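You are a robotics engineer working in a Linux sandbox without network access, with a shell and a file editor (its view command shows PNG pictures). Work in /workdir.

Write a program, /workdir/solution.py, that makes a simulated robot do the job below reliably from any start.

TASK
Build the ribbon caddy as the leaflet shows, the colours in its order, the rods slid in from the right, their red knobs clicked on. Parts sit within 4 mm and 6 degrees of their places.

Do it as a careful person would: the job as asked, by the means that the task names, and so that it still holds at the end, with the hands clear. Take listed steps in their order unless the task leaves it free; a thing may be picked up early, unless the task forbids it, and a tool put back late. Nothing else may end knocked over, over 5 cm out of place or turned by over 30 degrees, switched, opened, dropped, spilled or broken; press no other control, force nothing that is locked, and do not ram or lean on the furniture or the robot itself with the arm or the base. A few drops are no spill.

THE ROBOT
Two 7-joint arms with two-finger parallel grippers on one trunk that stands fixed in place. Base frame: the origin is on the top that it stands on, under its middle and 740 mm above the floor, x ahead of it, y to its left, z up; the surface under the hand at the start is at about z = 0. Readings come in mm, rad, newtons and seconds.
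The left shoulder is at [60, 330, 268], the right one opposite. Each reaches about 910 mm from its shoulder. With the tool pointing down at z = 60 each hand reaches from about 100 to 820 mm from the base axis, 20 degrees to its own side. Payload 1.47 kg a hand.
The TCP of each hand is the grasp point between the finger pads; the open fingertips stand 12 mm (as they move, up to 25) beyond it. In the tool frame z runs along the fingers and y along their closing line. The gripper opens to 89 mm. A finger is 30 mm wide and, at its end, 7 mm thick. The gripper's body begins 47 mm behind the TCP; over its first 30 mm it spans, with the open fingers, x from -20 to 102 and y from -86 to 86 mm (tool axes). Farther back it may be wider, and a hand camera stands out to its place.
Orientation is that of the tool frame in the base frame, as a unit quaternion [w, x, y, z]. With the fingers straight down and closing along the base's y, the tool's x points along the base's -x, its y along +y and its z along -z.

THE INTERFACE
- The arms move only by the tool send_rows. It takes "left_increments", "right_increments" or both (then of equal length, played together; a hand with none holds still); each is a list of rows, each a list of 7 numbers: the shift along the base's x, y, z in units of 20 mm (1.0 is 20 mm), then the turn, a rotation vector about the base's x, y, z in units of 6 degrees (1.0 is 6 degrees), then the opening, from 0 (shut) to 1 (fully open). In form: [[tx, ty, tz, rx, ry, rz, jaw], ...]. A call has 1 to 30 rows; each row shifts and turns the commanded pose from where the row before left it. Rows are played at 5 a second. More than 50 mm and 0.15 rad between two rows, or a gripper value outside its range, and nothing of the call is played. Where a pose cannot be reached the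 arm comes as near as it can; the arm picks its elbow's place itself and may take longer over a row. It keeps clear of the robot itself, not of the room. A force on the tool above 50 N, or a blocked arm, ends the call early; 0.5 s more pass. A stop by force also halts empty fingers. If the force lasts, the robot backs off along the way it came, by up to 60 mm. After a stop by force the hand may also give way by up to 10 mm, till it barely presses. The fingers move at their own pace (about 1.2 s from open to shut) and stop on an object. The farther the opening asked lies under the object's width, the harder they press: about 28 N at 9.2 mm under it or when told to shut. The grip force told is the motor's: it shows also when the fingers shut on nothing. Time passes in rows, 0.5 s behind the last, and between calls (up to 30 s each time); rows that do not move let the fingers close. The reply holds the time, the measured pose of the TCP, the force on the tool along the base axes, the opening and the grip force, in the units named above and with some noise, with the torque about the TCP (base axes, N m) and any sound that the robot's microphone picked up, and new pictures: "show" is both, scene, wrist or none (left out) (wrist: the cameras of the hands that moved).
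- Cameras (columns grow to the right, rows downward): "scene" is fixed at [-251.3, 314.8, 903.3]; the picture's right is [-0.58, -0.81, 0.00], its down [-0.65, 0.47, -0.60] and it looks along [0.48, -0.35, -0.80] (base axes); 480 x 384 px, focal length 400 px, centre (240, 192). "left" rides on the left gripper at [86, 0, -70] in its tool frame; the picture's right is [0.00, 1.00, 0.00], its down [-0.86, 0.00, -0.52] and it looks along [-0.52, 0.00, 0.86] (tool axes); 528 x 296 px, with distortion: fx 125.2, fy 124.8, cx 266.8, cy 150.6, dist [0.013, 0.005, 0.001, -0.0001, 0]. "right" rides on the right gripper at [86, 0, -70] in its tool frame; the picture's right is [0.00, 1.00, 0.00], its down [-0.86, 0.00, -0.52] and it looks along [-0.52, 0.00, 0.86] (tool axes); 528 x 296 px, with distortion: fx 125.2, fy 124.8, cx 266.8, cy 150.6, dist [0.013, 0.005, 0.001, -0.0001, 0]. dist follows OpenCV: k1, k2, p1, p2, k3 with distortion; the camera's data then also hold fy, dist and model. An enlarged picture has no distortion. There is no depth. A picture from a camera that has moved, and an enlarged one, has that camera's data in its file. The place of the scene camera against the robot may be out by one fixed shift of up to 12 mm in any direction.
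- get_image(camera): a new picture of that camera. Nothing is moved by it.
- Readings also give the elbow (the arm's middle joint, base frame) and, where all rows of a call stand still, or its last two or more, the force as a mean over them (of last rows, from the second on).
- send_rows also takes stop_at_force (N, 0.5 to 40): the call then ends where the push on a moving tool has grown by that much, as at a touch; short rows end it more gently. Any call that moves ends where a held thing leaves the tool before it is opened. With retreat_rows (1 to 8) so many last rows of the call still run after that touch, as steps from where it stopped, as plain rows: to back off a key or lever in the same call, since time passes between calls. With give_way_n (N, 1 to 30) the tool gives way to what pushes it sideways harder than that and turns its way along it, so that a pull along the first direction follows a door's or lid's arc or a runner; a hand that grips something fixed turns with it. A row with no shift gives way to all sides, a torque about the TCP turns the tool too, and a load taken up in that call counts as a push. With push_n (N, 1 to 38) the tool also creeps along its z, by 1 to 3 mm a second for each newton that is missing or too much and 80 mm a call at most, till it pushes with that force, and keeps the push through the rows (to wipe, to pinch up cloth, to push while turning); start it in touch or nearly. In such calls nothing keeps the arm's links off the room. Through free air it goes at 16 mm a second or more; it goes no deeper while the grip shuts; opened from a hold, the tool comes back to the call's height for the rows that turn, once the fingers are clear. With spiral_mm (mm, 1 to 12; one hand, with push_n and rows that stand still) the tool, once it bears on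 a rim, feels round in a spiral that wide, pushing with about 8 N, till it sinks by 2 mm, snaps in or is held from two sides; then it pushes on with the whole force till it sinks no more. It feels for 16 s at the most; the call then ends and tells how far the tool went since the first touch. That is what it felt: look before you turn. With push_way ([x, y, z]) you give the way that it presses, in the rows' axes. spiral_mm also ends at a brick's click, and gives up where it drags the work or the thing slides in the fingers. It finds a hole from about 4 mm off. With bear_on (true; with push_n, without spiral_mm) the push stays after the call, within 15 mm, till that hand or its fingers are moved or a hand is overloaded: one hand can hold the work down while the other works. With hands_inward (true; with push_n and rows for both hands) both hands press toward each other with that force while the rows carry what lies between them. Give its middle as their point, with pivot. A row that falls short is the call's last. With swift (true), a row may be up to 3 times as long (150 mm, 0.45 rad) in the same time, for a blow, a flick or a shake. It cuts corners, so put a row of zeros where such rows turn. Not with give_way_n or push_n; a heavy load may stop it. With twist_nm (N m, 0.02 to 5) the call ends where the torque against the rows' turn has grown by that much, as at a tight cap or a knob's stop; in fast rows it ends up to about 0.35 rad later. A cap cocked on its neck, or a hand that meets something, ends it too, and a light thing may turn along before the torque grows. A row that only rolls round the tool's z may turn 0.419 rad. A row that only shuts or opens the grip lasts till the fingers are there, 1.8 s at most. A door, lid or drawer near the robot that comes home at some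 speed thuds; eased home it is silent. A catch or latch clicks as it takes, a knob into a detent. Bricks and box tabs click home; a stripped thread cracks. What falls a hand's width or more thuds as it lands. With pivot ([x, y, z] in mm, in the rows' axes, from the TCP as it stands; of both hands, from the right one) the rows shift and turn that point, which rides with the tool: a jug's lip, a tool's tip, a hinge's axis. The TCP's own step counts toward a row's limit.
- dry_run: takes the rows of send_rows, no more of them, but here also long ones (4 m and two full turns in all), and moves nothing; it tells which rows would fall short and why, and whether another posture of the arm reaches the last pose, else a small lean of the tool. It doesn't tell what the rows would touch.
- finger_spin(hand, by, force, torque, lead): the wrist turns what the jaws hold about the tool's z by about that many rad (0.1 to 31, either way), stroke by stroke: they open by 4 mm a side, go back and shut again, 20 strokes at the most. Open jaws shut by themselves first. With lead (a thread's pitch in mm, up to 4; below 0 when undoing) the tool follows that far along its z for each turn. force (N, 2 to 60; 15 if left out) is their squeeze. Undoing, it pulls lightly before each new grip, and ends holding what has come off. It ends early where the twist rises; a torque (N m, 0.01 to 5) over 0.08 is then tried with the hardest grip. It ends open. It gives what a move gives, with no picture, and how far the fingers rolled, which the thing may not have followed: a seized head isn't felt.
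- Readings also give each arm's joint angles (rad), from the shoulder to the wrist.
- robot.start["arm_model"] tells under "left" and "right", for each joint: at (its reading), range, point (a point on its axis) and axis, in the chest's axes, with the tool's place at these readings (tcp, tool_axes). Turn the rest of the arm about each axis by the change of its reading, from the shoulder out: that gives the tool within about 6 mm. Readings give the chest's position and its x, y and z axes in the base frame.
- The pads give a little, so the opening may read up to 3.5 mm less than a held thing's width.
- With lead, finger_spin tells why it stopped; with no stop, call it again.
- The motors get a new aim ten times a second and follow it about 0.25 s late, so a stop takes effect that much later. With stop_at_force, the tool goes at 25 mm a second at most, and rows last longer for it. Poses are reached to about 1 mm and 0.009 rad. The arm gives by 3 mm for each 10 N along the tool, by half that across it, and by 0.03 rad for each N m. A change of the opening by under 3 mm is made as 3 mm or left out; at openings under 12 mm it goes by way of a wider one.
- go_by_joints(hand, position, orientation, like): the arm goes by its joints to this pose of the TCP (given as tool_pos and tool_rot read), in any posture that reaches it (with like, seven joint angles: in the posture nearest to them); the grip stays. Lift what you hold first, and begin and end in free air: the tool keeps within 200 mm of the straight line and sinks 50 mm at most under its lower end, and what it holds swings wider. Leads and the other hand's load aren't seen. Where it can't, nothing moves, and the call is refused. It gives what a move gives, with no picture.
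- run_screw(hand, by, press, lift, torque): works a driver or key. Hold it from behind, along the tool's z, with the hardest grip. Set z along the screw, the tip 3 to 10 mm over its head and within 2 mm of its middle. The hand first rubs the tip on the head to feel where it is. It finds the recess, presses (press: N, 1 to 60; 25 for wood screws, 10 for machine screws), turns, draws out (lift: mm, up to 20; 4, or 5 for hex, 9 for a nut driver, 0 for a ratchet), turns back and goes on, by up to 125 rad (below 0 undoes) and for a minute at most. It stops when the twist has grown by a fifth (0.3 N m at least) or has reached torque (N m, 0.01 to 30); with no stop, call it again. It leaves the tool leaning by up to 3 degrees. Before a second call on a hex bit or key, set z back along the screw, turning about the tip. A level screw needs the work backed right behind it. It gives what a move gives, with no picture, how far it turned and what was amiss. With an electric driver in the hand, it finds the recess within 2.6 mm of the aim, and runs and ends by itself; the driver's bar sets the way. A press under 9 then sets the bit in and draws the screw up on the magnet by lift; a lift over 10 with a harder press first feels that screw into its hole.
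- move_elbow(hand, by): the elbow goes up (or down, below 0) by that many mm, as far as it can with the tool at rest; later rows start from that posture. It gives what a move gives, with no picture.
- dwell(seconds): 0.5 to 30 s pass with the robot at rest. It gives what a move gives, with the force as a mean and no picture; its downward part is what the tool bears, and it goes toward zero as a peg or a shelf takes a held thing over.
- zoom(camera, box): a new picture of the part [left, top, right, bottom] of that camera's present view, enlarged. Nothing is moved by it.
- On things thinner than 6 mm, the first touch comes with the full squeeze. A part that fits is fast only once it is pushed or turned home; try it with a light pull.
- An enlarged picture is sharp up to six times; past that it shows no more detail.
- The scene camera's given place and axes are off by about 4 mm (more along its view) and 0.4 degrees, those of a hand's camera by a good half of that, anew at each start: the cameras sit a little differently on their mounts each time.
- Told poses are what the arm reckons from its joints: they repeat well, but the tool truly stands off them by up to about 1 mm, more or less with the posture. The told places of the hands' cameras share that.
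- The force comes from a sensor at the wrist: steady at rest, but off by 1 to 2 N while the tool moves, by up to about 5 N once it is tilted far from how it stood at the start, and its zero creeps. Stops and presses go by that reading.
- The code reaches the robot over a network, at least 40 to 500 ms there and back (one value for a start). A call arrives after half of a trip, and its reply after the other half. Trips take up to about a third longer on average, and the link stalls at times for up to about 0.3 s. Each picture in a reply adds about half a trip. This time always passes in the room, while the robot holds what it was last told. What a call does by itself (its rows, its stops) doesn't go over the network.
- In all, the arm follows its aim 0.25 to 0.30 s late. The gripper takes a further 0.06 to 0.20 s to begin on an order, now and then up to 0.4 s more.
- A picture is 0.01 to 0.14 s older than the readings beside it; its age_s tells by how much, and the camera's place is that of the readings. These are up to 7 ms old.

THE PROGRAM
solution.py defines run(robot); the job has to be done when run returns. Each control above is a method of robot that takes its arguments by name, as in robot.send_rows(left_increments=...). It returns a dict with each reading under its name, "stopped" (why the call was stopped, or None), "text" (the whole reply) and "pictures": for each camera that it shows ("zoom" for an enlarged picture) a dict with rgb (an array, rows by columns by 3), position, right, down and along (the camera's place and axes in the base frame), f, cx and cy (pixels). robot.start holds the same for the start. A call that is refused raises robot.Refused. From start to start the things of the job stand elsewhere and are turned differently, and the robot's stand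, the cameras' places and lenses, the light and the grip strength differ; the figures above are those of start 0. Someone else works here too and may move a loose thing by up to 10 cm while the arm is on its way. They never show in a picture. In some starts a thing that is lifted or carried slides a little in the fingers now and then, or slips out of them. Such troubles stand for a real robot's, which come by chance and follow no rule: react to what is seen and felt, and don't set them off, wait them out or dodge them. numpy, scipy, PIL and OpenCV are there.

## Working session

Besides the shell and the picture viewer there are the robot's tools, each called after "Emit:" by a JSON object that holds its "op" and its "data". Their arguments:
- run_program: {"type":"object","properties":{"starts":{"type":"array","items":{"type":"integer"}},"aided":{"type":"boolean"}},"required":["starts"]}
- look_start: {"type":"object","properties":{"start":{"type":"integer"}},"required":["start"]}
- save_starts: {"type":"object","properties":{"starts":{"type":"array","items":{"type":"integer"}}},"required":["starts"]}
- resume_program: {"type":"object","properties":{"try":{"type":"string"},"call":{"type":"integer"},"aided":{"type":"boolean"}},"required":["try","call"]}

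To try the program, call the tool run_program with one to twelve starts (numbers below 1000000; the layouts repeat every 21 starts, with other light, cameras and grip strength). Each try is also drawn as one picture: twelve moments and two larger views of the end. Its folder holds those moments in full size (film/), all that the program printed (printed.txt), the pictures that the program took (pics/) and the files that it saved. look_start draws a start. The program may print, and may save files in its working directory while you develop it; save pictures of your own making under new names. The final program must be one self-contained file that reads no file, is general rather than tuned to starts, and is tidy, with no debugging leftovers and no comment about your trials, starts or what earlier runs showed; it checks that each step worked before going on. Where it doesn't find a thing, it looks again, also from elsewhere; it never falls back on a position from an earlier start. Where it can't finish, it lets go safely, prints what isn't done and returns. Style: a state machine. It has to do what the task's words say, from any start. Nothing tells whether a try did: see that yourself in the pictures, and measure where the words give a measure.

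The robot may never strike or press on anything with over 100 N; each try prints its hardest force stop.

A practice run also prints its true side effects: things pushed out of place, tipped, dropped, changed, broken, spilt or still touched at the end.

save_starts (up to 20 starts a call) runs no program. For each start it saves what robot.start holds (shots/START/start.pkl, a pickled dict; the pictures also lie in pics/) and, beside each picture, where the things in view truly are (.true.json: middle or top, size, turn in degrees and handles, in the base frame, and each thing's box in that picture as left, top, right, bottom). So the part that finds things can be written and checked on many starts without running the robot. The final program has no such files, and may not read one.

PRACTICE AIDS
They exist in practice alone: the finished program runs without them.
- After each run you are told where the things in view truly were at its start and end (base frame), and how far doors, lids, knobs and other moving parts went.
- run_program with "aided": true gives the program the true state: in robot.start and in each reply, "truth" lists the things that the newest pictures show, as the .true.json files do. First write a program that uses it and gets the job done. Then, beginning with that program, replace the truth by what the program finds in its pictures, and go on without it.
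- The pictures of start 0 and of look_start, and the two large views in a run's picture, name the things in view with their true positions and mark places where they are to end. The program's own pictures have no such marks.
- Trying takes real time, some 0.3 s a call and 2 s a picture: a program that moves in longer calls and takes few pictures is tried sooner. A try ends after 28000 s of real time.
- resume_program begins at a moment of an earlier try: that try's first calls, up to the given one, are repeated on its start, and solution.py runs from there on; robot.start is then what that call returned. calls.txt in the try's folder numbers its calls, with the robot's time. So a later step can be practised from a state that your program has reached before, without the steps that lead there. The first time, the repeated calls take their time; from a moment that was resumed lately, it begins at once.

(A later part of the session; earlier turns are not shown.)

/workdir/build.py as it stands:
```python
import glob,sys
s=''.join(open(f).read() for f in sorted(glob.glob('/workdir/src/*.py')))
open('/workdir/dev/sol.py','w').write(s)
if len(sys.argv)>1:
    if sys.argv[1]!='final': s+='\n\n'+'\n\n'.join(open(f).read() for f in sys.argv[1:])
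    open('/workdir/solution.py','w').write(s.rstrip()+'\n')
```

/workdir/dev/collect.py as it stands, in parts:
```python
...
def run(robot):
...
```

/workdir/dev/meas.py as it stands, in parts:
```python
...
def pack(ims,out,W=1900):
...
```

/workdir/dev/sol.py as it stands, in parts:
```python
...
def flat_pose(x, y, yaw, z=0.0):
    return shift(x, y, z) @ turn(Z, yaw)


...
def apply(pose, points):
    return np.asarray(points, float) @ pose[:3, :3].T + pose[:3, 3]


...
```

Emit:
{"op": "run_program", "data": {"starts": [0,1,2,3,4,5,6,7,8,9], "aided": true}}

```text
start 0: the program ran to its end; ended at 132 s after 111 calls; force stops 0; side effects: none; picture: runs/007_start0/film.png
truly, at the start (base frame, mm): caddy base middle [270.0, -113.0, 20.0], turned -90.0 degrees; end panel middle [278.0, -393.0, 40.0], turned -28.0 degrees; slotted bar middle [420.0, 160.0, 12.0], turned -90.0 degrees; end panel middle [255.0, -435.0, 40.0], turned -28.0 degrees; slotted bar middle [455.0, -25.0, 12.0], turned 89.0 degrees; satin ribbon reel middle [317.0, 146.0, 31.0], turned 152.0 degrees; satin ribbon reel middle [118.0, 88.0, 31.0], turned -174.0 degrees; satin ribbon reel middle [275.0, 69.0, 31.0], turned 152.0 degrees; satin ribbon reel middle [108.0, 175.0, 31.0], turned -174.0 degrees; satin ribbon reel middle [359.0, 224.0, 31.0], turned 152.0 degrees; satin ribbon reel middle [123.0, 44.0, 31.0], turned -174.0 degrees; satin ribbon reel middle [296.0, 107.0, 31.0], turned 152.0 degrees; satin ribbon reel middle [113.0, 131.0, 31.0], turned -174.0 degrees; satin ribbon reel middle [338.0, 185.0, 31.0], turned 152.0 degrees; satin ribbon reel middle [128.0, 0.0, 31.0], turned -174.0 degrees; reel rod middle [402.0, -438.0, 17.0], turned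 -177.0 degrees
truly, at the end (base frame, mm): caddy base middle [270.0, -113.0, 20.0], turned -90.0 degrees; end panel middle [278.0, -393.0, 40.0], turned -28.0 degrees; slotted bar middle [420.0, 160.0, 12.0], turned -90.0 degrees; end panel middle [255.0, -435.0, 40.0], turned -28.0 degrees; slotted bar middle [455.0, -25.0, 12.0], turned 89.0 degrees; satin ribbon reel middle [317.0, 146.0, 31.0], turned 152.0 degrees; satin ribbon reel middle [118.0, 88.0, 31.0], turned -174.0 degrees; satin ribbon reel middle [275.0, 69.0, 31.0], turned 152.0 degrees; satin ribbon reel middle [108.0, 175.0, 31.0], turned -174.0 degrees; satin ribbon reel middle [359.0, 224.0, 31.0], turned 152.0 degrees; satin ribbon reel middle [123.0, 44.0, 31.0], turned -174.0 degrees; satin ribbon reel middle [296.0, 107.0, 31.0], turned 152.0 degrees; satin ribbon reel middle [113.0, 131.0, 31.0], turned -174.0 degrees; satin ribbon reel middle [338.0, 185.0, 31.0], turned 152.0 degrees; satin ribbon reel middle [128.0, 0.0, 31.0], turned -174.0 degrees; reel rod middle [402.0, -438.0, 17.0], turned -177.0 degrees

start 1: the program ran to its end; ended at 164 s after 112 calls; force stops 0; side effects: none; picture: runs/007_start1/film.png
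truly, at the start (base frame, mm): caddy base middle [213.0, 31.0, 20.0], turned -2.0 degrees; end panel middle [192.0, -198.0, 40.0], turned 28.0 degrees; slotted bar middle [386.0, 345.0, 12.0], turned 78.0 degrees; end panel middle [215.0, -240.0, 40.0], turned 28.0 degrees; slotted bar middle [465.0, 261.0, 12.0], turned 80.0 degrees; satin ribbon reel middle [303.0, 312.0, 31.0], turned 177.0 degrees; satin ribbon reel middle [169.0, 259.0, 31.0], turned 174.0 degrees; satin ribbon reel middle [298.0, 224.0, 31.0], turned 177.0 degrees; satin ribbon reel middle [178.0, 347.0, 31.0], turned 174.0 degrees; satin ribbon reel middle [308.0, 400.0, 31.0], turned 177.0 degrees; satin ribbon reel middle [164.0, 215.0, 31.0], turned 174.0 degrees; satin ribbon reel middle [301.0, 268.0, 31.0], turned 177.0 degrees; satin ribbon reel middle [174.0, 303.0, 31.0], turned 174.0 degrees; satin ribbon reel middle [305.0, 356.0, 31.0], turned 177.0 degrees; satin ribbon reel middle [160.0, 172.0, 31.0], turned 174.0 degrees; reel rod middle [392.0, -334.0, 17.0], turned 175.0 degrees
truly, at the end (base frame, mm): caddy base middle [213.0, 31.0, 20.0], turned -2.0 degrees; end panel middle [192.0, -198.0, 40.0], turned 28.0 degrees; slotted bar middle [386.0, 345.0, 12.0], turned 78.0 degrees; end panel middle [215.0, -240.0, 40.0], turned 28.0 degrees; slotted bar middle [465.0, 261.0, 12.0], turned 80.0 degrees; satin ribbon reel middle [303.0, 312.0, 31.0], turned 177.0 degrees; satin ribbon reel middle [169.0, 259.0, 31.0], turned 174.0 degrees; satin ribbon reel middle [298.0, 224.0, 31.0], turned 177.0 degrees; satin ribbon reel middle [178.0, 347.0, 31.0], turned 174.0 degrees; satin ribbon reel middle [308.0, 400.0, 31.0], turned 177.0 degrees; satin ribbon reel middle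 [164.0, 215.0, 31.0], turned 174.0 degrees; satin ribbon reel middle [301.0, 268.0, 31.0], turned 177.0 degrees; satin ribbon reel middle [174.0, 303.0, 31.0], turned 174.0 degrees; satin ribbon reel middle [305.0, 356.0, 31.0], turned 177.0 degrees; satin ribbon reel middle [160.0, 172.0, 31.0], turned 174.0 degrees; reel rod middle [392.0, -334.0, 17.0], turned 175.0 degrees

start 2: the program ran to its end; ended at 124 s after 111 calls; force stops 0; side effects: none; picture: runs/007_start2/film.png
truly, at the start (base frame, mm): caddy base middle [226.0, 125.0, 20.0], turned -173.0 degrees; end panel middle [273.0, -38.0, 40.0], turned 15.0 degrees; slotted bar middle [502.0, 552.0, 12.0], turned -87.0 degrees; end panel middle [285.0, -84.0, 40.0], turned 15.0 degrees; slotted bar middle [383.0, 461.0, 12.0], turned -87.0 degrees; satin ribbon reel middle [309.0, 492.0, 31.0], turned -177.0 degrees; satin ribbon reel middle [194.0, 470.0, 31.0], turned -177.0 degrees; satin ribbon reel middle [313.0, 404.0, 31.0], turned -177.0 degrees; satin ribbon reel middle [190.0, 558.0, 31.0], turned -177.0 degrees; satin ribbon reel middle [305.0, 580.0, 31.0], turned -177.0 degrees; satin ribbon reel middle [196.0, 426.0, 31.0], turned -177.0 degrees; satin ribbon reel middle [311.0, 448.0, 31.0], turned -177.0 degrees; satin ribbon reel middle [192.0, 514.0, 31.0], turned -177.0 degrees; satin ribbon reel middle [307.0, 536.0, 31.0], turned -177.0 degrees; satin ribbon reel middle [199.0, 382.0, 31.0], turned -177.0 degrees; reel rod middle [413.0, -68.0, 17.0], turned -177.0 degrees
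truly, at the end (base frame, mm): caddy base middle [226.0, 125.0, 20.0], turned -173.0 degrees; end panel middle [273.0, -38.0, 40.0], turned 15.0 degrees; slotted bar middle [502.0, 552.0, 12.0], turned -87.0 degrees; end panel middle [285.0, -84.0, 40.0], turned 15.0 degrees; slotted bar middle [383.0, 461.0, 12.0], turned -87.0 degrees; satin ribbon reel middle [309.0, 492.0, 31.0], turned -177.0 degrees; satin ribbon reel middle [194.0, 470.0, 31.0], turned -177.0 degrees; satin ribbon reel middle [313.0, 404.0, 31.0], turned -177.0 degrees; satin ribbon reel middle [190.0, 558.0, 31.0], turned -177.0 degrees; satin ribbon reel middle [305.0, 580.0, 31.0], turned -177.0 degrees; satin ribbon reel middle [196.0, 426.0, 31.0], turned -177.0 degrees; satin ribbon reel middle [311.0, 448.0, 31.0], turned -177.0 degrees; satin ribbon reel middle [192.0, 514.0, 31.0], turned -177.0 degrees; satin ribbon reel middle [307.0, 536.0, 31.0], turned -177.0 degrees; satin ribbon reel middle [199.0, 382.0, 31.0], turned -177.0 degrees; reel rod middle [413.0, -68.0, 17.0], turned -177.0 degrees

start 3: the program crashed; ended at 26 s after 23 calls; force stops 0; side effects: none; picture: runs/007_start3/film.png
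truly, at the start (base frame, mm): caddy base middle [192.0, 129.0, 20.0], turned -179.0 degrees; end panel middle [150.0, -57.0, 40.0], turned 17.0 degrees; slotted bar middle [403.0, 300.0, 12.0], turned -86.0 degrees; end panel middle [164.0, -103.0, 40.0], turned 17.0 degrees; slotted bar middle [453.0, 369.0, 12.0], turned -84.0 degrees; satin ribbon reel middle [330.0, 384.0, 31.0], turned 173.0 degrees; satin ribbon reel middle [241.0, 400.0, 31.0], turned 177.0 degrees; satin ribbon reel middle [320.0, 297.0, 31.0], turned 173.0 degrees; satin ribbon reel middle [245.0, 488.0, 31.0], turned 177.0 degrees; satin ribbon reel middle [341.0, 472.0, 31.0], turned 173.0 degrees; satin ribbon reel middle [239.0, 356.0, 31.0], turned 177.0 degrees; satin ribbon reel middle [325.0, 341.0, 31.0], turned 173.0 degrees; satin ribbon reel middle [243.0, 444.0, 31.0], turned 177.0 degrees; satin ribbon reel middle [335.0, 428.0, 31.0], turned 173.0 degrees; satin ribbon reel middle [237.0, 312.0, 31.0], turned 177.0 degrees; reel rod middle [394.0, -121.0, 17.0], turned -167.0 degrees
truly, at the end (base frame, mm): caddy base middle [192.0, 129.0, 20.0], turned -179.0 degrees; end panel middle [150.0, -57.0, 40.0], turned 17.0 degrees; slotted bar middle [403.0, 300.0, 12.0], turned -86.0 degrees; end panel middle [164.0, -103.0, 40.0], turned 17.0 degrees; slotted bar middle [453.0, 369.0, 12.0], turned -84.0 degrees; satin ribbon reel middle [330.0, 384.0, 31.0], turned 173.0 degrees; satin ribbon reel middle [241.0, 400.0, 31.0], turned 177.0 degrees; satin ribbon reel middle [320.0, 297.0, 31.0], turned 173.0 degrees; satin ribbon reel middle [245.0, 488.0, 31.0], turned 177.0 degrees; satin ribbon reel middle [341.0, 472.0, 31.0], turned 173.0 degrees; satin ribbon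 reel middle [239.0, 356.0, 31.0], turned 177.0 degrees; satin ribbon reel middle [325.0, 341.0, 31.0], turned 173.0 degrees; satin ribbon reel middle [243.0, 444.0, 31.0], turned 177.0 degrees; satin ribbon reel middle [335.0, 428.0, 31.0], turned 173.0 degrees; satin ribbon reel middle [237.0, 312.0, 31.0], turned 177.0 degrees; reel rod middle [394.0, -121.0, 17.0], turned -167.0 degrees
Traceback (most recent call last):
  File "solution.py", line 263, in call
    reply = getattr(self.robot, control)(**arguments)
Refused: it found no way there; nothing moved

The above exception was the direct cause of the following exception:

Traceback (most recent call last):
  File "solution.py", line 351, in run
    go(a,tool_down(*b['centre'][:2],230,az+sg*rel))
    ~~^^^^^^^^^^^^^^^^^^^^^^^^^^^^^^^^^^^^^^^^^^^^^
  File "solution.py", line 341, in go
    q=next(a.kinematics.postures(pose));a.swing(q);a.rest()
                                        ~~~~~~~^^^
  File "solution.py", line 312, in swing
    stopped = self.call("go_by_joints", hand=self.side, position=place(pose).tolist(),
              ~~~~~~~~~^^^^^^^^^^^^^^^^^^^^^^^^^^^^^^^^^^^^^^^^^^^^^^^^^^^^^^^^^^^^^^^
  File "solution.py", line 265, in call
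    raise Setback(f"{control} was refused: {refusal}") from refusal
<run_path>.Setback: go_by_joints was refused: it found no way there; nothing moved

start 4: the program ran to its end; ended at 165 s after 112 calls; force stops 0; side effects: none; picture: runs/007_start4/film.png
truly, at the start (base frame, mm): caddy base middle [252.0, -131.0, 20.0], turned 89.0 degrees; end panel middle [260.0, -377.0, 40.0], turned -20.0 degrees; slotted bar middle [421.0, 198.0, 12.0], turned -94.0 degrees; end panel middle [243.0, -422.0, 40.0], turned -20.0 degrees; slotted bar middle [476.0, 133.0, 12.0], turned -82.0 degrees; satin ribbon reel middle [306.0, 204.0, 31.0], turned -180.0 degrees; satin ribbon reel middle [178.0, 140.0, 31.0], turned -179.0 degrees; satin ribbon reel middle [306.0, 116.0, 31.0], turned -180.0 degrees; satin ribbon reel middle [176.0, 228.0, 31.0], turned -179.0 degrees; satin ribbon reel middle [306.0, 292.0, 31.0], turned -180.0 degrees; satin ribbon reel middle [179.0, 96.0, 31.0], turned -179.0 degrees; satin ribbon reel middle [306.0, 160.0, 31.0], turned -180.0 degrees; satin ribbon reel middle [177.0, 184.0, 31.0], turned -179.0 degrees; satin ribbon reel middle [306.0, 248.0, 31.0], turned -180.0 degrees; satin ribbon reel middle [180.0, 52.0, 31.0], turned -179.0 degrees; reel rod middle [411.0, -345.0, 17.0], turned 176.0 degrees
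truly, at the end (base frame, mm): caddy base middle [252.0, -131.0, 20.0], turned 89.0 degrees; end panel middle [260.0, -377.0, 40.0], turned -20.0 degrees; slotted bar middle [421.0, 198.0, 12.0], turned -94.0 degrees; end panel middle [243.0, -422.0, 40.0], turned -20.0 degrees; slotted bar middle [476.0, 133.0, 12.0], turned -82.0 degrees; satin ribbon reel middle [306.0, 204.0, 31.0], turned -180.0 degrees; satin ribbon reel middle [178.0, 140.0, 31.0], turned -179.0 degrees; satin ribbon reel middle [306.0, 116.0, 31.0], turned -180.0 degrees; satin ribbon reel middle [176.0, 228.0, 31.0], turned -179.0 degrees; satin ribbon reel middle [306.0, 292.0, 31.0], turned -180.0 degrees; satin ribbon reel middle [179.0, 96.0, 31.0], turned -179.0 degrees; satin ribbon reel middle [306.0, 160.0, 31.0], turned -180.0 degrees; satin ribbon reel middle [177.0, 184.0, 31.0], turned -179.0 degrees; satin ribbon reel middle [306.0, 248.0, 31.0], turned -180.0 degrees; satin ribbon reel middle [180.0, 52.0, 31.0], turned -179.0 degrees; reel rod middle [411.0, -345.0, 17.0], turned 176.0 degrees

start 5: the program ran to its end; ended at 128 s after 111 calls; force stops 0; side effects: none; picture: runs/007_start5/film.png
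truly, at the start (base frame, mm): caddy base middle [251.0, 76.0, 20.0], turned 109.0 degrees; end panel middle [215.0, -158.0, 40.0], turned 10.0 degrees; slotted bar middle [441.0, 339.0, 12.0], turned -91.0 degrees; end panel middle [223.0, -206.0, 40.0], turned 10.0 degrees; slotted bar middle [470.0, 360.0, 12.0], turned -90.0 degrees; satin ribbon reel middle [341.0, 405.0, 31.0], turned -175.0 degrees; satin ribbon reel middle [207.0, 362.0, 31.0], turned -174.0 degrees; satin ribbon reel middle [349.0, 318.0, 31.0], turned -175.0 degrees; satin ribbon reel middle [198.0, 450.0, 31.0], turned -174.0 degrees; satin ribbon reel middle [334.0, 493.0, 31.0], turned -175.0 degrees; satin ribbon reel middle [211.0, 319.0, 31.0], turned -174.0 degrees; satin ribbon reel middle [345.0, 362.0, 31.0], turned -175.0 degrees; satin ribbon reel middle [202.0, 406.0, 31.0], turned -174.0 degrees; satin ribbon reel middle [337.0, 449.0, 31.0], turned -175.0 degrees; satin ribbon reel middle [216.0, 275.0, 31.0], turned -174.0 degrees; reel rod middle [463.0, -188.0, 17.0], turned -167.0 degrees
truly, at the end (base frame, mm): caddy base middle [251.0, 76.0, 20.0], turned 109.0 degrees; end panel middle [215.0, -158.0, 40.0], turned 10.0 degrees; slotted bar middle [441.0, 339.0, 12.0], turned -91.0 degrees; end panel middle [223.0, -206.0, 40.0], turned 10.0 degrees; slotted bar middle [470.0, 360.0, 12.0], turned -90.0 degrees; satin ribbon reel middle [341.0, 405.0, 31.0], turned -175.0 degrees; satin ribbon reel middle [207.0, 362.0, 31.0], turned -174.0 degrees; satin ribbon reel middle [349.0, 318.0, 31.0], turned -175.0 degrees; satin ribbon reel middle [198.0, 450.0, 31.0], turned -174.0 degrees; satin ribbon reel middle [334.0, 493.0, 31.0], turned -175.0 degrees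; satin ribbon reel middle [211.0, 319.0, 31.0], turned -174.0 degrees; satin ribbon reel middle [345.0, 362.0, 31.0], turned -175.0 degrees; satin ribbon reel middle [202.0, 406.0, 31.0], turned -174.0 degrees; satin ribbon reel middle [337.0, 449.0, 31.0], turned -175.0 degrees; satin ribbon reel middle [216.0, 275.0, 31.0], turned -174.0 degrees; reel rod middle [463.0, -188.0, 17.0], turned -167.0 degrees

start 6: the program ran to its end; ended at 121 s after 111 calls; force stops 0; side effects: none; picture: runs/007_start6/film.png
truly, at the start (base frame, mm): caddy base middle [173.0, -55.0, 20.0], turned -93.0 degrees; end panel middle [288.0, -284.0, 40.0], turned -19.0 degrees; slotted bar middle [372.0, -11.0, 12.0], turned -90.0 degrees; end panel middle [272.0, -330.0, 40.0], turned -19.0 degrees; slotted bar middle [280.0, 441.0, 12.0], turned 170.0 degrees; satin ribbon reel middle [339.0, 245.0, 31.0], turned 179.0 degrees; satin ribbon reel middle [202.0, 238.0, 31.0], turned 160.0 degrees; satin ribbon reel middle [338.0, 157.0, 31.0], turned 179.0 degrees; satin ribbon reel middle [232.0, 321.0, 31.0], turned 160.0 degrees; satin ribbon reel middle [340.0, 333.0, 31.0], turned 179.0 degrees; satin ribbon reel middle [187.0, 197.0, 31.0], turned 160.0 degrees; satin ribbon reel middle [339.0, 201.0, 31.0], turned 179.0 degrees; satin ribbon reel middle [217.0, 279.0, 31.0], turned 160.0 degrees; satin ribbon reel middle [340.0, 289.0, 31.0], turned 179.0 degrees; satin ribbon reel middle [171.0, 155.0, 31.0], turned 160.0 degrees; reel rod middle [415.0, -248.0, 17.0], turned -178.0 degrees
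truly, at the end (base frame, mm): caddy base middle [173.0, -55.0, 20.0], turned -93.0 degrees; end panel middle [288.0, -284.0, 40.0], turned -19.0 degrees; slotted bar middle [372.0, -11.0, 12.0], turned -90.0 degrees; end panel middle [272.0, -330.0, 40.0], turned -19.0 degrees; slotted bar middle [280.0, 441.0, 12.0], turned 170.0 degrees; satin ribbon reel middle [339.0, 245.0, 31.0], turned 179.0 degrees; satin ribbon reel middle [202.0, 238.0, 31.0], turned 160.0 degrees; satin ribbon reel middle [338.0, 157.0, 31.0], turned 179.0 degrees; satin ribbon reel middle [232.0, 321.0, 31.0], turned 160.0 degrees; satin ribbon reel middle [340.0, 333.0, 31.0], turned 179.0 degrees; satin ribbon reel middle [187.0, 197.0, 31.0], turned 160.0 degrees; satin ribbon reel middle [339.0, 201.0, 31.0], turned 179.0 degrees; satin ribbon reel middle [217.0, 279.0, 31.0], turned 160.0 degrees; satin ribbon reel middle [340.0, 289.0, 31.0], turned 179.0 degrees; satin ribbon reel middle [171.0, 155.0, 31.0], turned 160.0 degrees; reel rod middle [415.0, -248.0, 17.0], turned -178.0 degrees

start 7: the program ran to its end; ended at 132 s after 112 calls; force stops 0; side effects: none; picture: runs/007_start7/film.png
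truly, at the start (base frame, mm): caddy base middle [282.0, -161.0, 20.0], turned -82.0 degrees; end panel middle [274.0, -352.0, 40.0], turned -8.0 degrees; slotted bar middle [417.0, 171.0, 12.0], turned -87.0 degrees; end panel middle [267.0, -400.0, 40.0], turned -8.0 degrees; slotted bar middle [477.0, 159.0, 12.0], turned -90.0 degrees; satin ribbon reel middle [289.0, 184.0, 31.0], turned -168.0 degrees; satin ribbon reel middle [133.0, 165.0, 31.0], turned -142.0 degrees; satin ribbon reel middle [308.0, 98.0, 31.0], turned -168.0 degrees; satin ribbon reel middle [79.0, 235.0, 31.0], turned -142.0 degrees; satin ribbon reel middle [271.0, 270.0, 31.0], turned -168.0 degrees; satin ribbon reel middle [161.0, 131.0, 31.0], turned -142.0 degrees; satin ribbon reel middle [299.0, 141.0, 31.0], turned -168.0 degrees; satin ribbon reel middle [106.0, 200.0, 31.0], turned -142.0 degrees; satin ribbon reel middle [280.0, 227.0, 31.0], turned -168.0 degrees; satin ribbon reel middle [188.0, 96.0, 31.0], turned -142.0 degrees; reel rod middle [426.0, -370.0, 17.0], turned 180.0 degrees
truly, at the end (base frame, mm): caddy base middle [282.0, -161.0, 20.0], turned -82.0 degrees; end panel middle [274.0, -352.0, 40.0], turned -8.0 degrees; slotted bar middle [417.0, 171.0, 12.0], turned -87.0 degrees; end panel middle [267.0, -400.0, 40.0], turned -8.0 degrees; slotted bar middle [477.0, 159.0, 12.0], turned -90.0 degrees; satin ribbon reel middle [289.0, 184.0, 31.0], turned -168.0 degrees; satin ribbon reel middle [133.0, 165.0, 31.0], turned -142.0 degrees; satin ribbon reel middle [308.0, 98.0, 31.0], turned -168.0 degrees; satin ribbon reel middle [79.0, 235.0, 31.0], turned -142.0 degrees; satin ribbon reel middle [271.0, 270.0, 31.0], turned -168.0 degrees;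 satin ribbon reel middle [161.0, 131.0, 31.0], turned -142.0 degrees; satin ribbon reel middle [299.0, 141.0, 31.0], turned -168.0 degrees; satin ribbon reel middle [106.0, 200.0, 31.0], turned -142.0 degrees; satin ribbon reel middle [280.0, 227.0, 31.0], turned -168.0 degrees; satin ribbon reel middle [188.0, 96.0, 31.0], turned -142.0 degrees; reel rod middle [426.0, -370.0, 17.0], turned 180.0 degrees

start 8: the program ran to its end; ended at 124 s after 110 calls; force stops 0; side effects: none; picture: runs/007_start8/film.png
truly, at the start (base frame, mm): caddy base middle [228.0, 85.0, 20.0], turned -98.0 degrees; end panel middle [221.0, -108.0, 40.0], turned 3.0 degrees; slotted bar middle [406.0, 186.0, 12.0], turned -95.0 degrees; end panel middle [223.0, -156.0, 40.0], turned 3.0 degrees; slotted bar middle [506.0, 484.0, 12.0], turned 156.0 degrees; satin ribbon reel middle [320.0, 370.0, 31.0], turned -180.0 degrees; satin ribbon reel middle [201.0, 371.0, 31.0], turned -157.0 degrees; satin ribbon reel middle [320.0, 282.0, 31.0], turned -180.0 degrees; satin ribbon reel middle [167.0, 452.0, 31.0], turned -157.0 degrees; satin ribbon reel middle [320.0, 458.0, 31.0], turned -180.0 degrees; satin ribbon reel middle [219.0, 331.0, 31.0], turned -157.0 degrees; satin ribbon reel middle [320.0, 326.0, 31.0], turned -180.0 degrees; satin ribbon reel middle [184.0, 412.0, 31.0], turned -157.0 degrees; satin ribbon reel middle [320.0, 414.0, 31.0], turned -180.0 degrees; satin ribbon reel middle [236.0, 290.0, 31.0], turned -157.0 degrees; reel rod middle [405.0, -198.0, 17.0], turned 173.0 degrees
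truly, at the end (base frame, mm): caddy base middle [228.0, 85.0, 20.0], turned -98.0 degrees; end panel middle [221.0, -108.0, 40.0], turned 3.0 degrees; slotted bar middle [406.0, 186.0, 12.0], turned -95.0 degrees; end panel middle [223.0, -156.0, 40.0], turned 3.0 degrees; slotted bar middle [506.0, 484.0, 12.0], turned 156.0 degrees; satin ribbon reel middle [320.0, 370.0, 31.0], turned -180.0 degrees; satin ribbon reel middle [201.0, 371.0, 31.0], turned -157.0 degrees; satin ribbon reel middle [320.0, 282.0, 31.0], turned -180.0 degrees; satin ribbon reel middle [167.0, 452.0, 31.0], turned -157.0 degrees; satin ribbon reel middle [320.0, 458.0, 31.0], turned -180.0 degrees; satin ribbon reel middle [219.0, 331.0, 31.0], turned -157.0 degrees; satin ribbon reel middle [320.0, 326.0, 31.0], turned -180.0 degrees; satin ribbon reel middle [184.0, 412.0, 31.0], turned -157.0 degrees; satin ribbon reel middle [320.0, 414.0, 31.0], turned -180.0 degrees; satin ribbon reel middle [236.0, 290.0, 31.0], turned -157.0 degrees; reel rod middle [405.0, -198.0, 17.0], turned 173.0 degrees

start 9: the program ran to its end; ended at 152 s after 112 calls; force stops 0; side effects: none; picture: runs/007_start9/film.png
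truly, at the start (base frame, mm): caddy base middle [293.0, -97.0, 20.0], turned -174.0 degrees; end panel middle [295.0, -317.0, 40.0], turned 0.0 degrees; slotted bar middle [420.0, 160.0, 12.0], turned -90.0 degrees; end panel middle [296.0, -365.0, 40.0], turned 0.0 degrees; slotted bar middle [465.0, 265.0, 12.0], turned -87.0 degrees; satin ribbon reel middle [359.0, 181.0, 31.0], turned -177.0 degrees; satin ribbon reel middle [212.0, 175.0, 31.0], turned 166.0 degrees; satin ribbon reel middle [363.0, 93.0, 31.0], turned -177.0 degrees; satin ribbon reel middle [234.0, 260.0, 31.0], turned 166.0 degrees; satin ribbon reel middle [354.0, 269.0, 31.0], turned -177.0 degrees; satin ribbon reel middle [201.0, 132.0, 31.0], turned 166.0 degrees; satin ribbon reel middle [361.0, 137.0, 31.0], turned -177.0 degrees; satin ribbon reel middle [223.0, 217.0, 31.0], turned 166.0 degrees; satin ribbon reel middle [356.0, 225.0, 31.0], turned -177.0 degrees; satin ribbon reel middle [190.0, 90.0, 31.0], turned 166.0 degrees; reel rod middle [422.0, -394.0, 17.0], turned -179.0 degrees
truly, at the end (base frame, mm): caddy base middle [293.0, -97.0, 20.0], turned -174.0 degrees; end panel middle [295.0, -317.0, 40.0], turned 0.0 degrees; slotted bar middle [420.0, 160.0, 12.0], turned -90.0 degrees; end panel middle [296.0, -365.0, 40.0], turned 0.0 degrees; slotted bar middle [465.0, 265.0, 12.0], turned -87.0 degrees; satin ribbon reel middle [359.0, 181.0, 31.0], turned -177.0 degrees; satin ribbon reel middle [212.0, 175.0, 31.0], turned 166.0 degrees; satin ribbon reel middle [363.0, 93.0, 31.0], turned -177.0 degrees; satin ribbon reel middle [234.0, 260.0, 31.0], turned 166.0 degrees; satin ribbon reel middle [354.0, 269.0, 31.0], turned -177.0 degrees; satin ribbon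 reel middle [201.0, 132.0, 31.0], turned 166.0 degrees; satin ribbon reel middle [361.0, 137.0, 31.0], turned -177.0 degrees; satin ribbon reel middle [223.0, 217.0, 31.0], turned 166.0 degrees; satin ribbon reel middle [356.0, 225.0, 31.0], turned -177.0 degrees; satin ribbon reel middle [190.0, 90.0, 31.0], turned 166.0 degrees; reel rod middle [422.0, -394.0, 17.0], turned -179.0 degrees
```

```bash
cd /workdir; d=$(ls -d runs/* | tail -1); cat $d/steps.txt; df -h . | tail -1; du -sh $d
```

```text
(0.3, 0, 0) [0.  0.  0.1] [0. 0. 0.] [ 0.3  0.  -0.1]
(0.3, 0.3, 0) [0.7 0.6 0.1] [0. 0. 0.] [ 0.2 -0.1 -0.1]
(0, 0, -0.3) [ 0.1 -0.1 -0.9] [0. 0. 0.] [0.1 0.  0.1]
(10, 0, 0) [ 9.6 -0.3  0.4] [0. 0. 0.] [-0.1 -0.1  0.3]
(10, 0, 0) [10.5  0.2  0.5] [0. 0. 0.] [ 0.1 -0.2  0. ]
(0, 0, 0) [-0.1  0.  -0.8] [0. 0. 0.] [ 0.1  0.  -0.2]
(0, 0, 0) [0.2 0.  0. ] [0. 0. 0.] [ 0.   0.  -0.1]
(0.3, 0, 0) [0. 0. 0.] [0. 0. 0.] [-0.1  0.2 -0.3]
(0.3, 0.3, 0) [ 0.9  0.5 -0.1] [0. 0. 0.] [ 0.1  0.2 -0.3]
(0, 0, -0.3) [ 0.  -0.1 -0.2] [0. 0. 0.] [ 0.1  0.1 -0.3]
(10, 0, 0) [10.2 -0.1 -0.3] [0. 0. 0.] [ 0.   0.3 -0.4]
(10, 0, 0) [10.1 -0.2  0.9] [0. 0. 0.] [ 0.1  0.3 -0.3]
(0, 0, 0) [-0.4  0.2 -0.7] [0. 0. 0.] [-0.1  0.6 -0.4]
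(0, 0, 0) [ 0.3 -0.8  0.1] [0. 0. 0.] [ 0.   0.4 -0.6]
/dev/vda        252G  1.8G   80G   3% /
33M	runs/007_start9
```

```bash
cd /workdir
cat > /tmp/t.py <<'E'
import sys; sys.path.insert(0,'dev')
from sol import *
import pickle,meas
ims=[]
for s in (0,1,6):
    o=pickle.load(open(f'runs/007_start{s}/out.pkl','rb'))
    ims+=[cv2.resize(o['survey',y]['pic']['rgb'][...,::-1],None,fx=.85,fy=.85) for y in(-640,-420,-200,20,240,460,680)]+[cv2.resize(o['finger','left',89,1]['pic']['rgb'][...,::-1],None,fx=.85,fy=.85)]
meas.pack(ims,'/tmp/a.png')
E
python3 /tmp/t.py
```

```text
(no output)
```

View /tmp/a.png

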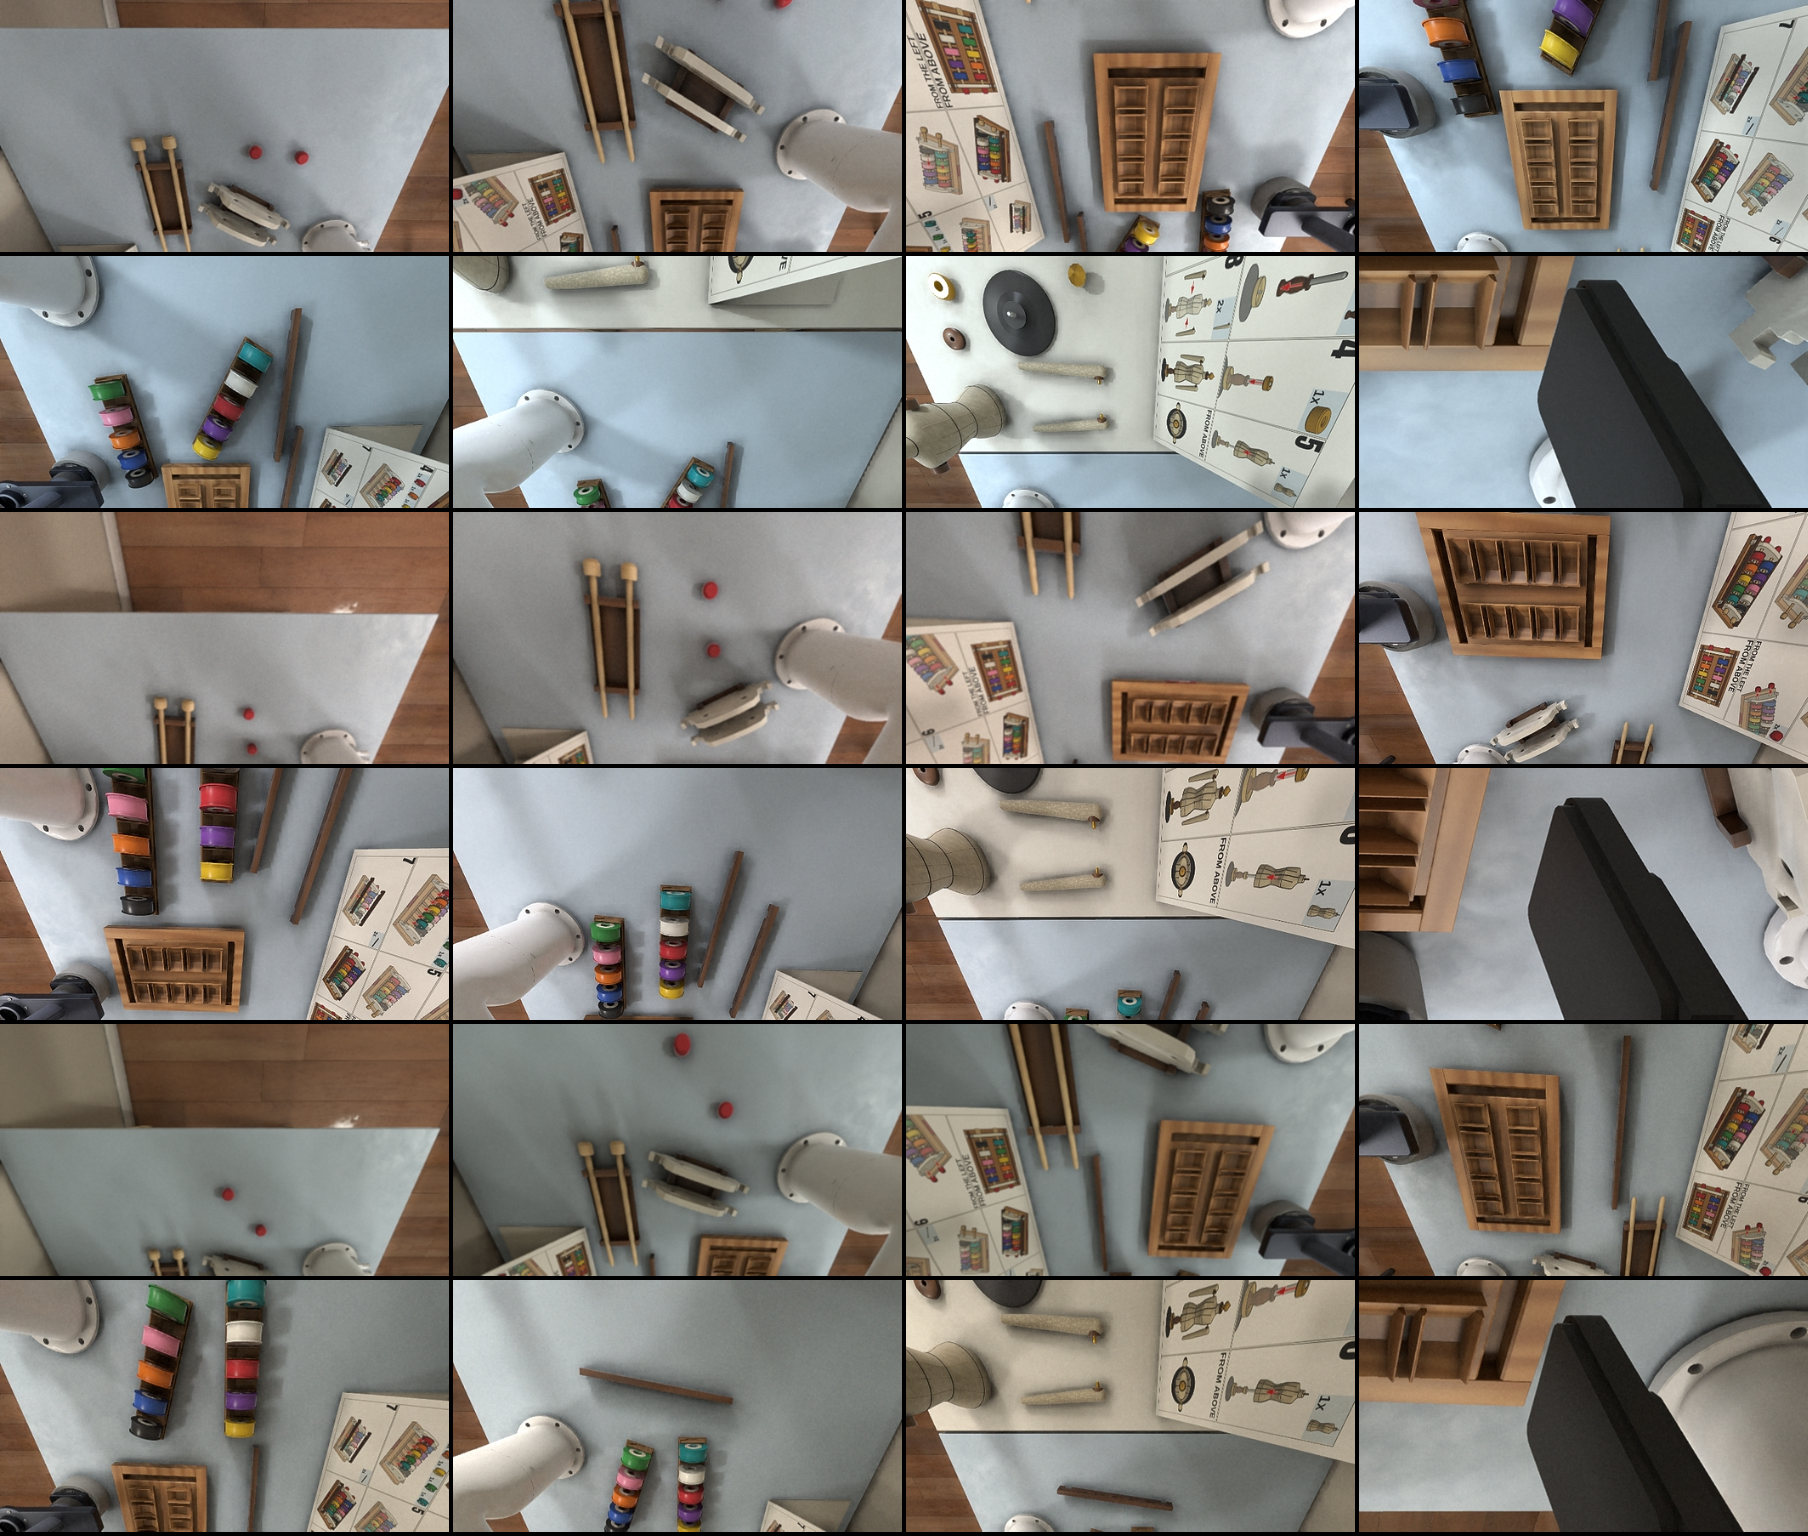

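```bash
cd /workdir; cat > /tmp/t.py <<'E'
import sys; sys.path.insert(0,'dev')
from sol import *
import pickle,meas
np.set_printoptions(precision=2,suppress=True,linewidth=220)
def proj(p,P):
    v=np.asarray(P,float)-p['position'];z=v@p['along']
    return np.stack([p['cx']+p['f']*(v@p['right'])/z-.5,p['cy']+p['f']*(v@p['down'])/z-.5],-1).astype('f4')
def feat(rgb):
    l=np.log(cv2.GaussianBlur(rgb.astype('f4'),(0,0),0.8)+6)
    return np.stack([l[...,0]-l[...,2],l[...,1]-(l[...,0]+l[...,2])/2,l.max(-1)],-1)
def table(f):
    m=(np.abs(f[...,0])<0.6)&(np.abs(f[...,1])<0.15)&(f[...,2]>np.log(70));g=f[m]
    a,b=np.percentile(g[:,0],[8,40]);return np.median(g[(g[:,0]>=a)&(g[:,0]<=b)],0)
ims=[];S={}
names='red orange yellow green teal blue purple pink white black'.split()
for s in (0,1,2,4,5,6,7,8,9):
    o=pickle.load(open(f'runs/007_start{s}/out.pkl','rb'))
    xs=np.arange(720,-80,-2.5);ys=np.arange(800,-760,-2.5)
    G=np.stack(np.broadcast_arrays(xs[:,None],ys[None],0.),-1)
    best=np.full(G.shape[:2],1e9);M=np.zeros(G.shape,'f4');T=[]
    for y in(-640,-420,-200,20,240,460,680):
        p=o['survey',y]['pic'];f=feat(p['rgb']);t=table(f);T.append(t[0]);f-=t
        w=cv2.remap(f,proj(p,G),None,cv2.INTER_LINEAR,borderValue=(np.nan,)*3)
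        d=np.abs(G[...,1]-y+np.sign(y)*30)+1e9*np.isnan(w[...,0]);m=d<best;best[m]=d[m];M[m]=w[m]
        k=0
        for th in o['start']['truth']:
            n=th['name'];c=np.array(th['centre']);c[2]=th['foot_top_z'][1]-3
            if 'satin' in n: n=names[k];k+=1;c[2]=54
            if 'rod' in n: c[2]=17
            if 'base' in n: c=apply(flat_pose(c[0],c[1],th['yaw']),(0,85,20))
            u=proj(p,c)
            if 5<u[0]<523 and 5<u[1]<200: S.setdefault(n,[]).append(f[int(round(u[1])),int(round(u[0]))])
    print(s,np.array(T),np.array([table(feat(o['corner',h,1,j]['pic']['rgb']))[0] for h in('right','left') for j in range(4)]))
    ims.append(cv2.applyColorMap(np.clip((M[...,0]+0.1)*400,0,255).astype('u1'),cv2.COLORMAP_TURBO))
for n,v in S.items(): print(n,len(v),np.median(v,0),np.min(v,0),np.max(v,0))
meas.pack(ims,'/tmp/a.png')
E
python3 /tmp/t.py
```

```text
0 [-0.06 -0.05 -0.05 -0.18 -0.19 -0.18 -0.01] [-0.04 -0.04 -0.05 -0.03 -0.18 -0.17 -0.18 -0.16]
1 [ 0.01  0.01  0.   -0.06 -0.06 -0.07 -0.04] [-0.   -0.01 -0.    0.03 -0.05 -0.07 -0.05 -0.03]
2 [ 0.17 -0.01 -0.01 -0.09 -0.1  -0.1  -0.11] [-0.02 -0.01 -0.01 -0.01 -0.1  -0.08 -0.1  -0.09]
4 [-0.05 -0.05 -0.05 -0.   -0.    0.    0.17] [-0.01 -0.05 -0.04 -0.05  0.04  0.01  0.01 -0.  ]
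5 [ 0.01  0.01  0.   -0.03 -0.03 -0.05 -0.04] [ 0.    0.    0.01 -0.   -0.02 -0.03 -0.03 -0.04]
6 [-0.03 -0.04 -0.04 -0.02 -0.02 -0.02  0.01] [-0.05 -0.04 -0.05 -0.04 -0.02 -0.   -0.02 -0.01]
7 [-0.03 -0.03 -0.04 -0.05 -0.06 -0.05  0.12] [-0.03 -0.03 -0.03  0.   -0.05 -0.05 -0.04 -0.03]
8 [-0.08 -0.1  -0.11 -0.05 -0.06 -0.06 -0.06] [-0.12 -0.1  -0.11 -0.11 -0.06 -0.04 -0.05 -0.04]
9 [-0.01 -0.01 -0.01 -0.11 -0.11 -0.11  0.07] [ 0.02  0.02 -0.   -0.01 -0.08 -0.08 -0.1  -0.1 ]
end panel 18 [0.21 0.01 0.19] [0.19 0.01 0.01] [0.26 0.02 0.29]
reel rod 9 [0.53 0.05 0.11] [0.51 0.05 0.01] [0.56 0.06 0.19]
caddy base 10 [ 0.85  0.01 -0.15] [ 0.78 -0.01 -0.36] [ 0.89  0.01 -0.03]
slotted bar 20 [ 0.64 -0.03 -0.68] [ 0.49 -0.05 -1.  ] [ 0.72 -0.01 -0.46]
orange 9 [1.53 0.1  0.17] [ 1.15 -0.02 -0.04] [1.6  0.11 0.26]
yellow 8 [1.56 0.52 0.15] [1.49 0.5  0.05] [1.64 0.58 0.27]
blue 9 [-0.8  -0.13 -0.22] [-0.86 -0.14 -0.28] [-0.73 -0.11 -0.09]
purple 9 [-0.12 -0.55 -0.3 ] [-0.15 -0.61 -0.59] [-0.11 -0.52 -0.16]
black 9 [ 0.11 -0.01 -1.06] [ 0.08 -0.04 -1.23] [ 0.15 -0.   -0.96]
red 9 [ 1.14 -0.57 -0.09] [ 1.06 -0.61 -0.36] [ 1.18 -0.54  0.1 ]
green 8 [ 0.04  0.6  -0.35] [ 0.01  0.45 -0.46] [ 0.07  0.63 -0.27]
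teal 9 [-0.91  0.49 -0.42] [-1.02  0.44 -0.57] [-0.82  0.54 -0.21]
pink 9 [ 0.41 -0.32  0.13] [ 0.38 -0.34  0.01] [ 0.44 -0.3   0.32]
white 9 [0.19 0.01 0.09] [ 0.18  0.   -0.09] [0.21 0.02 0.31]
```

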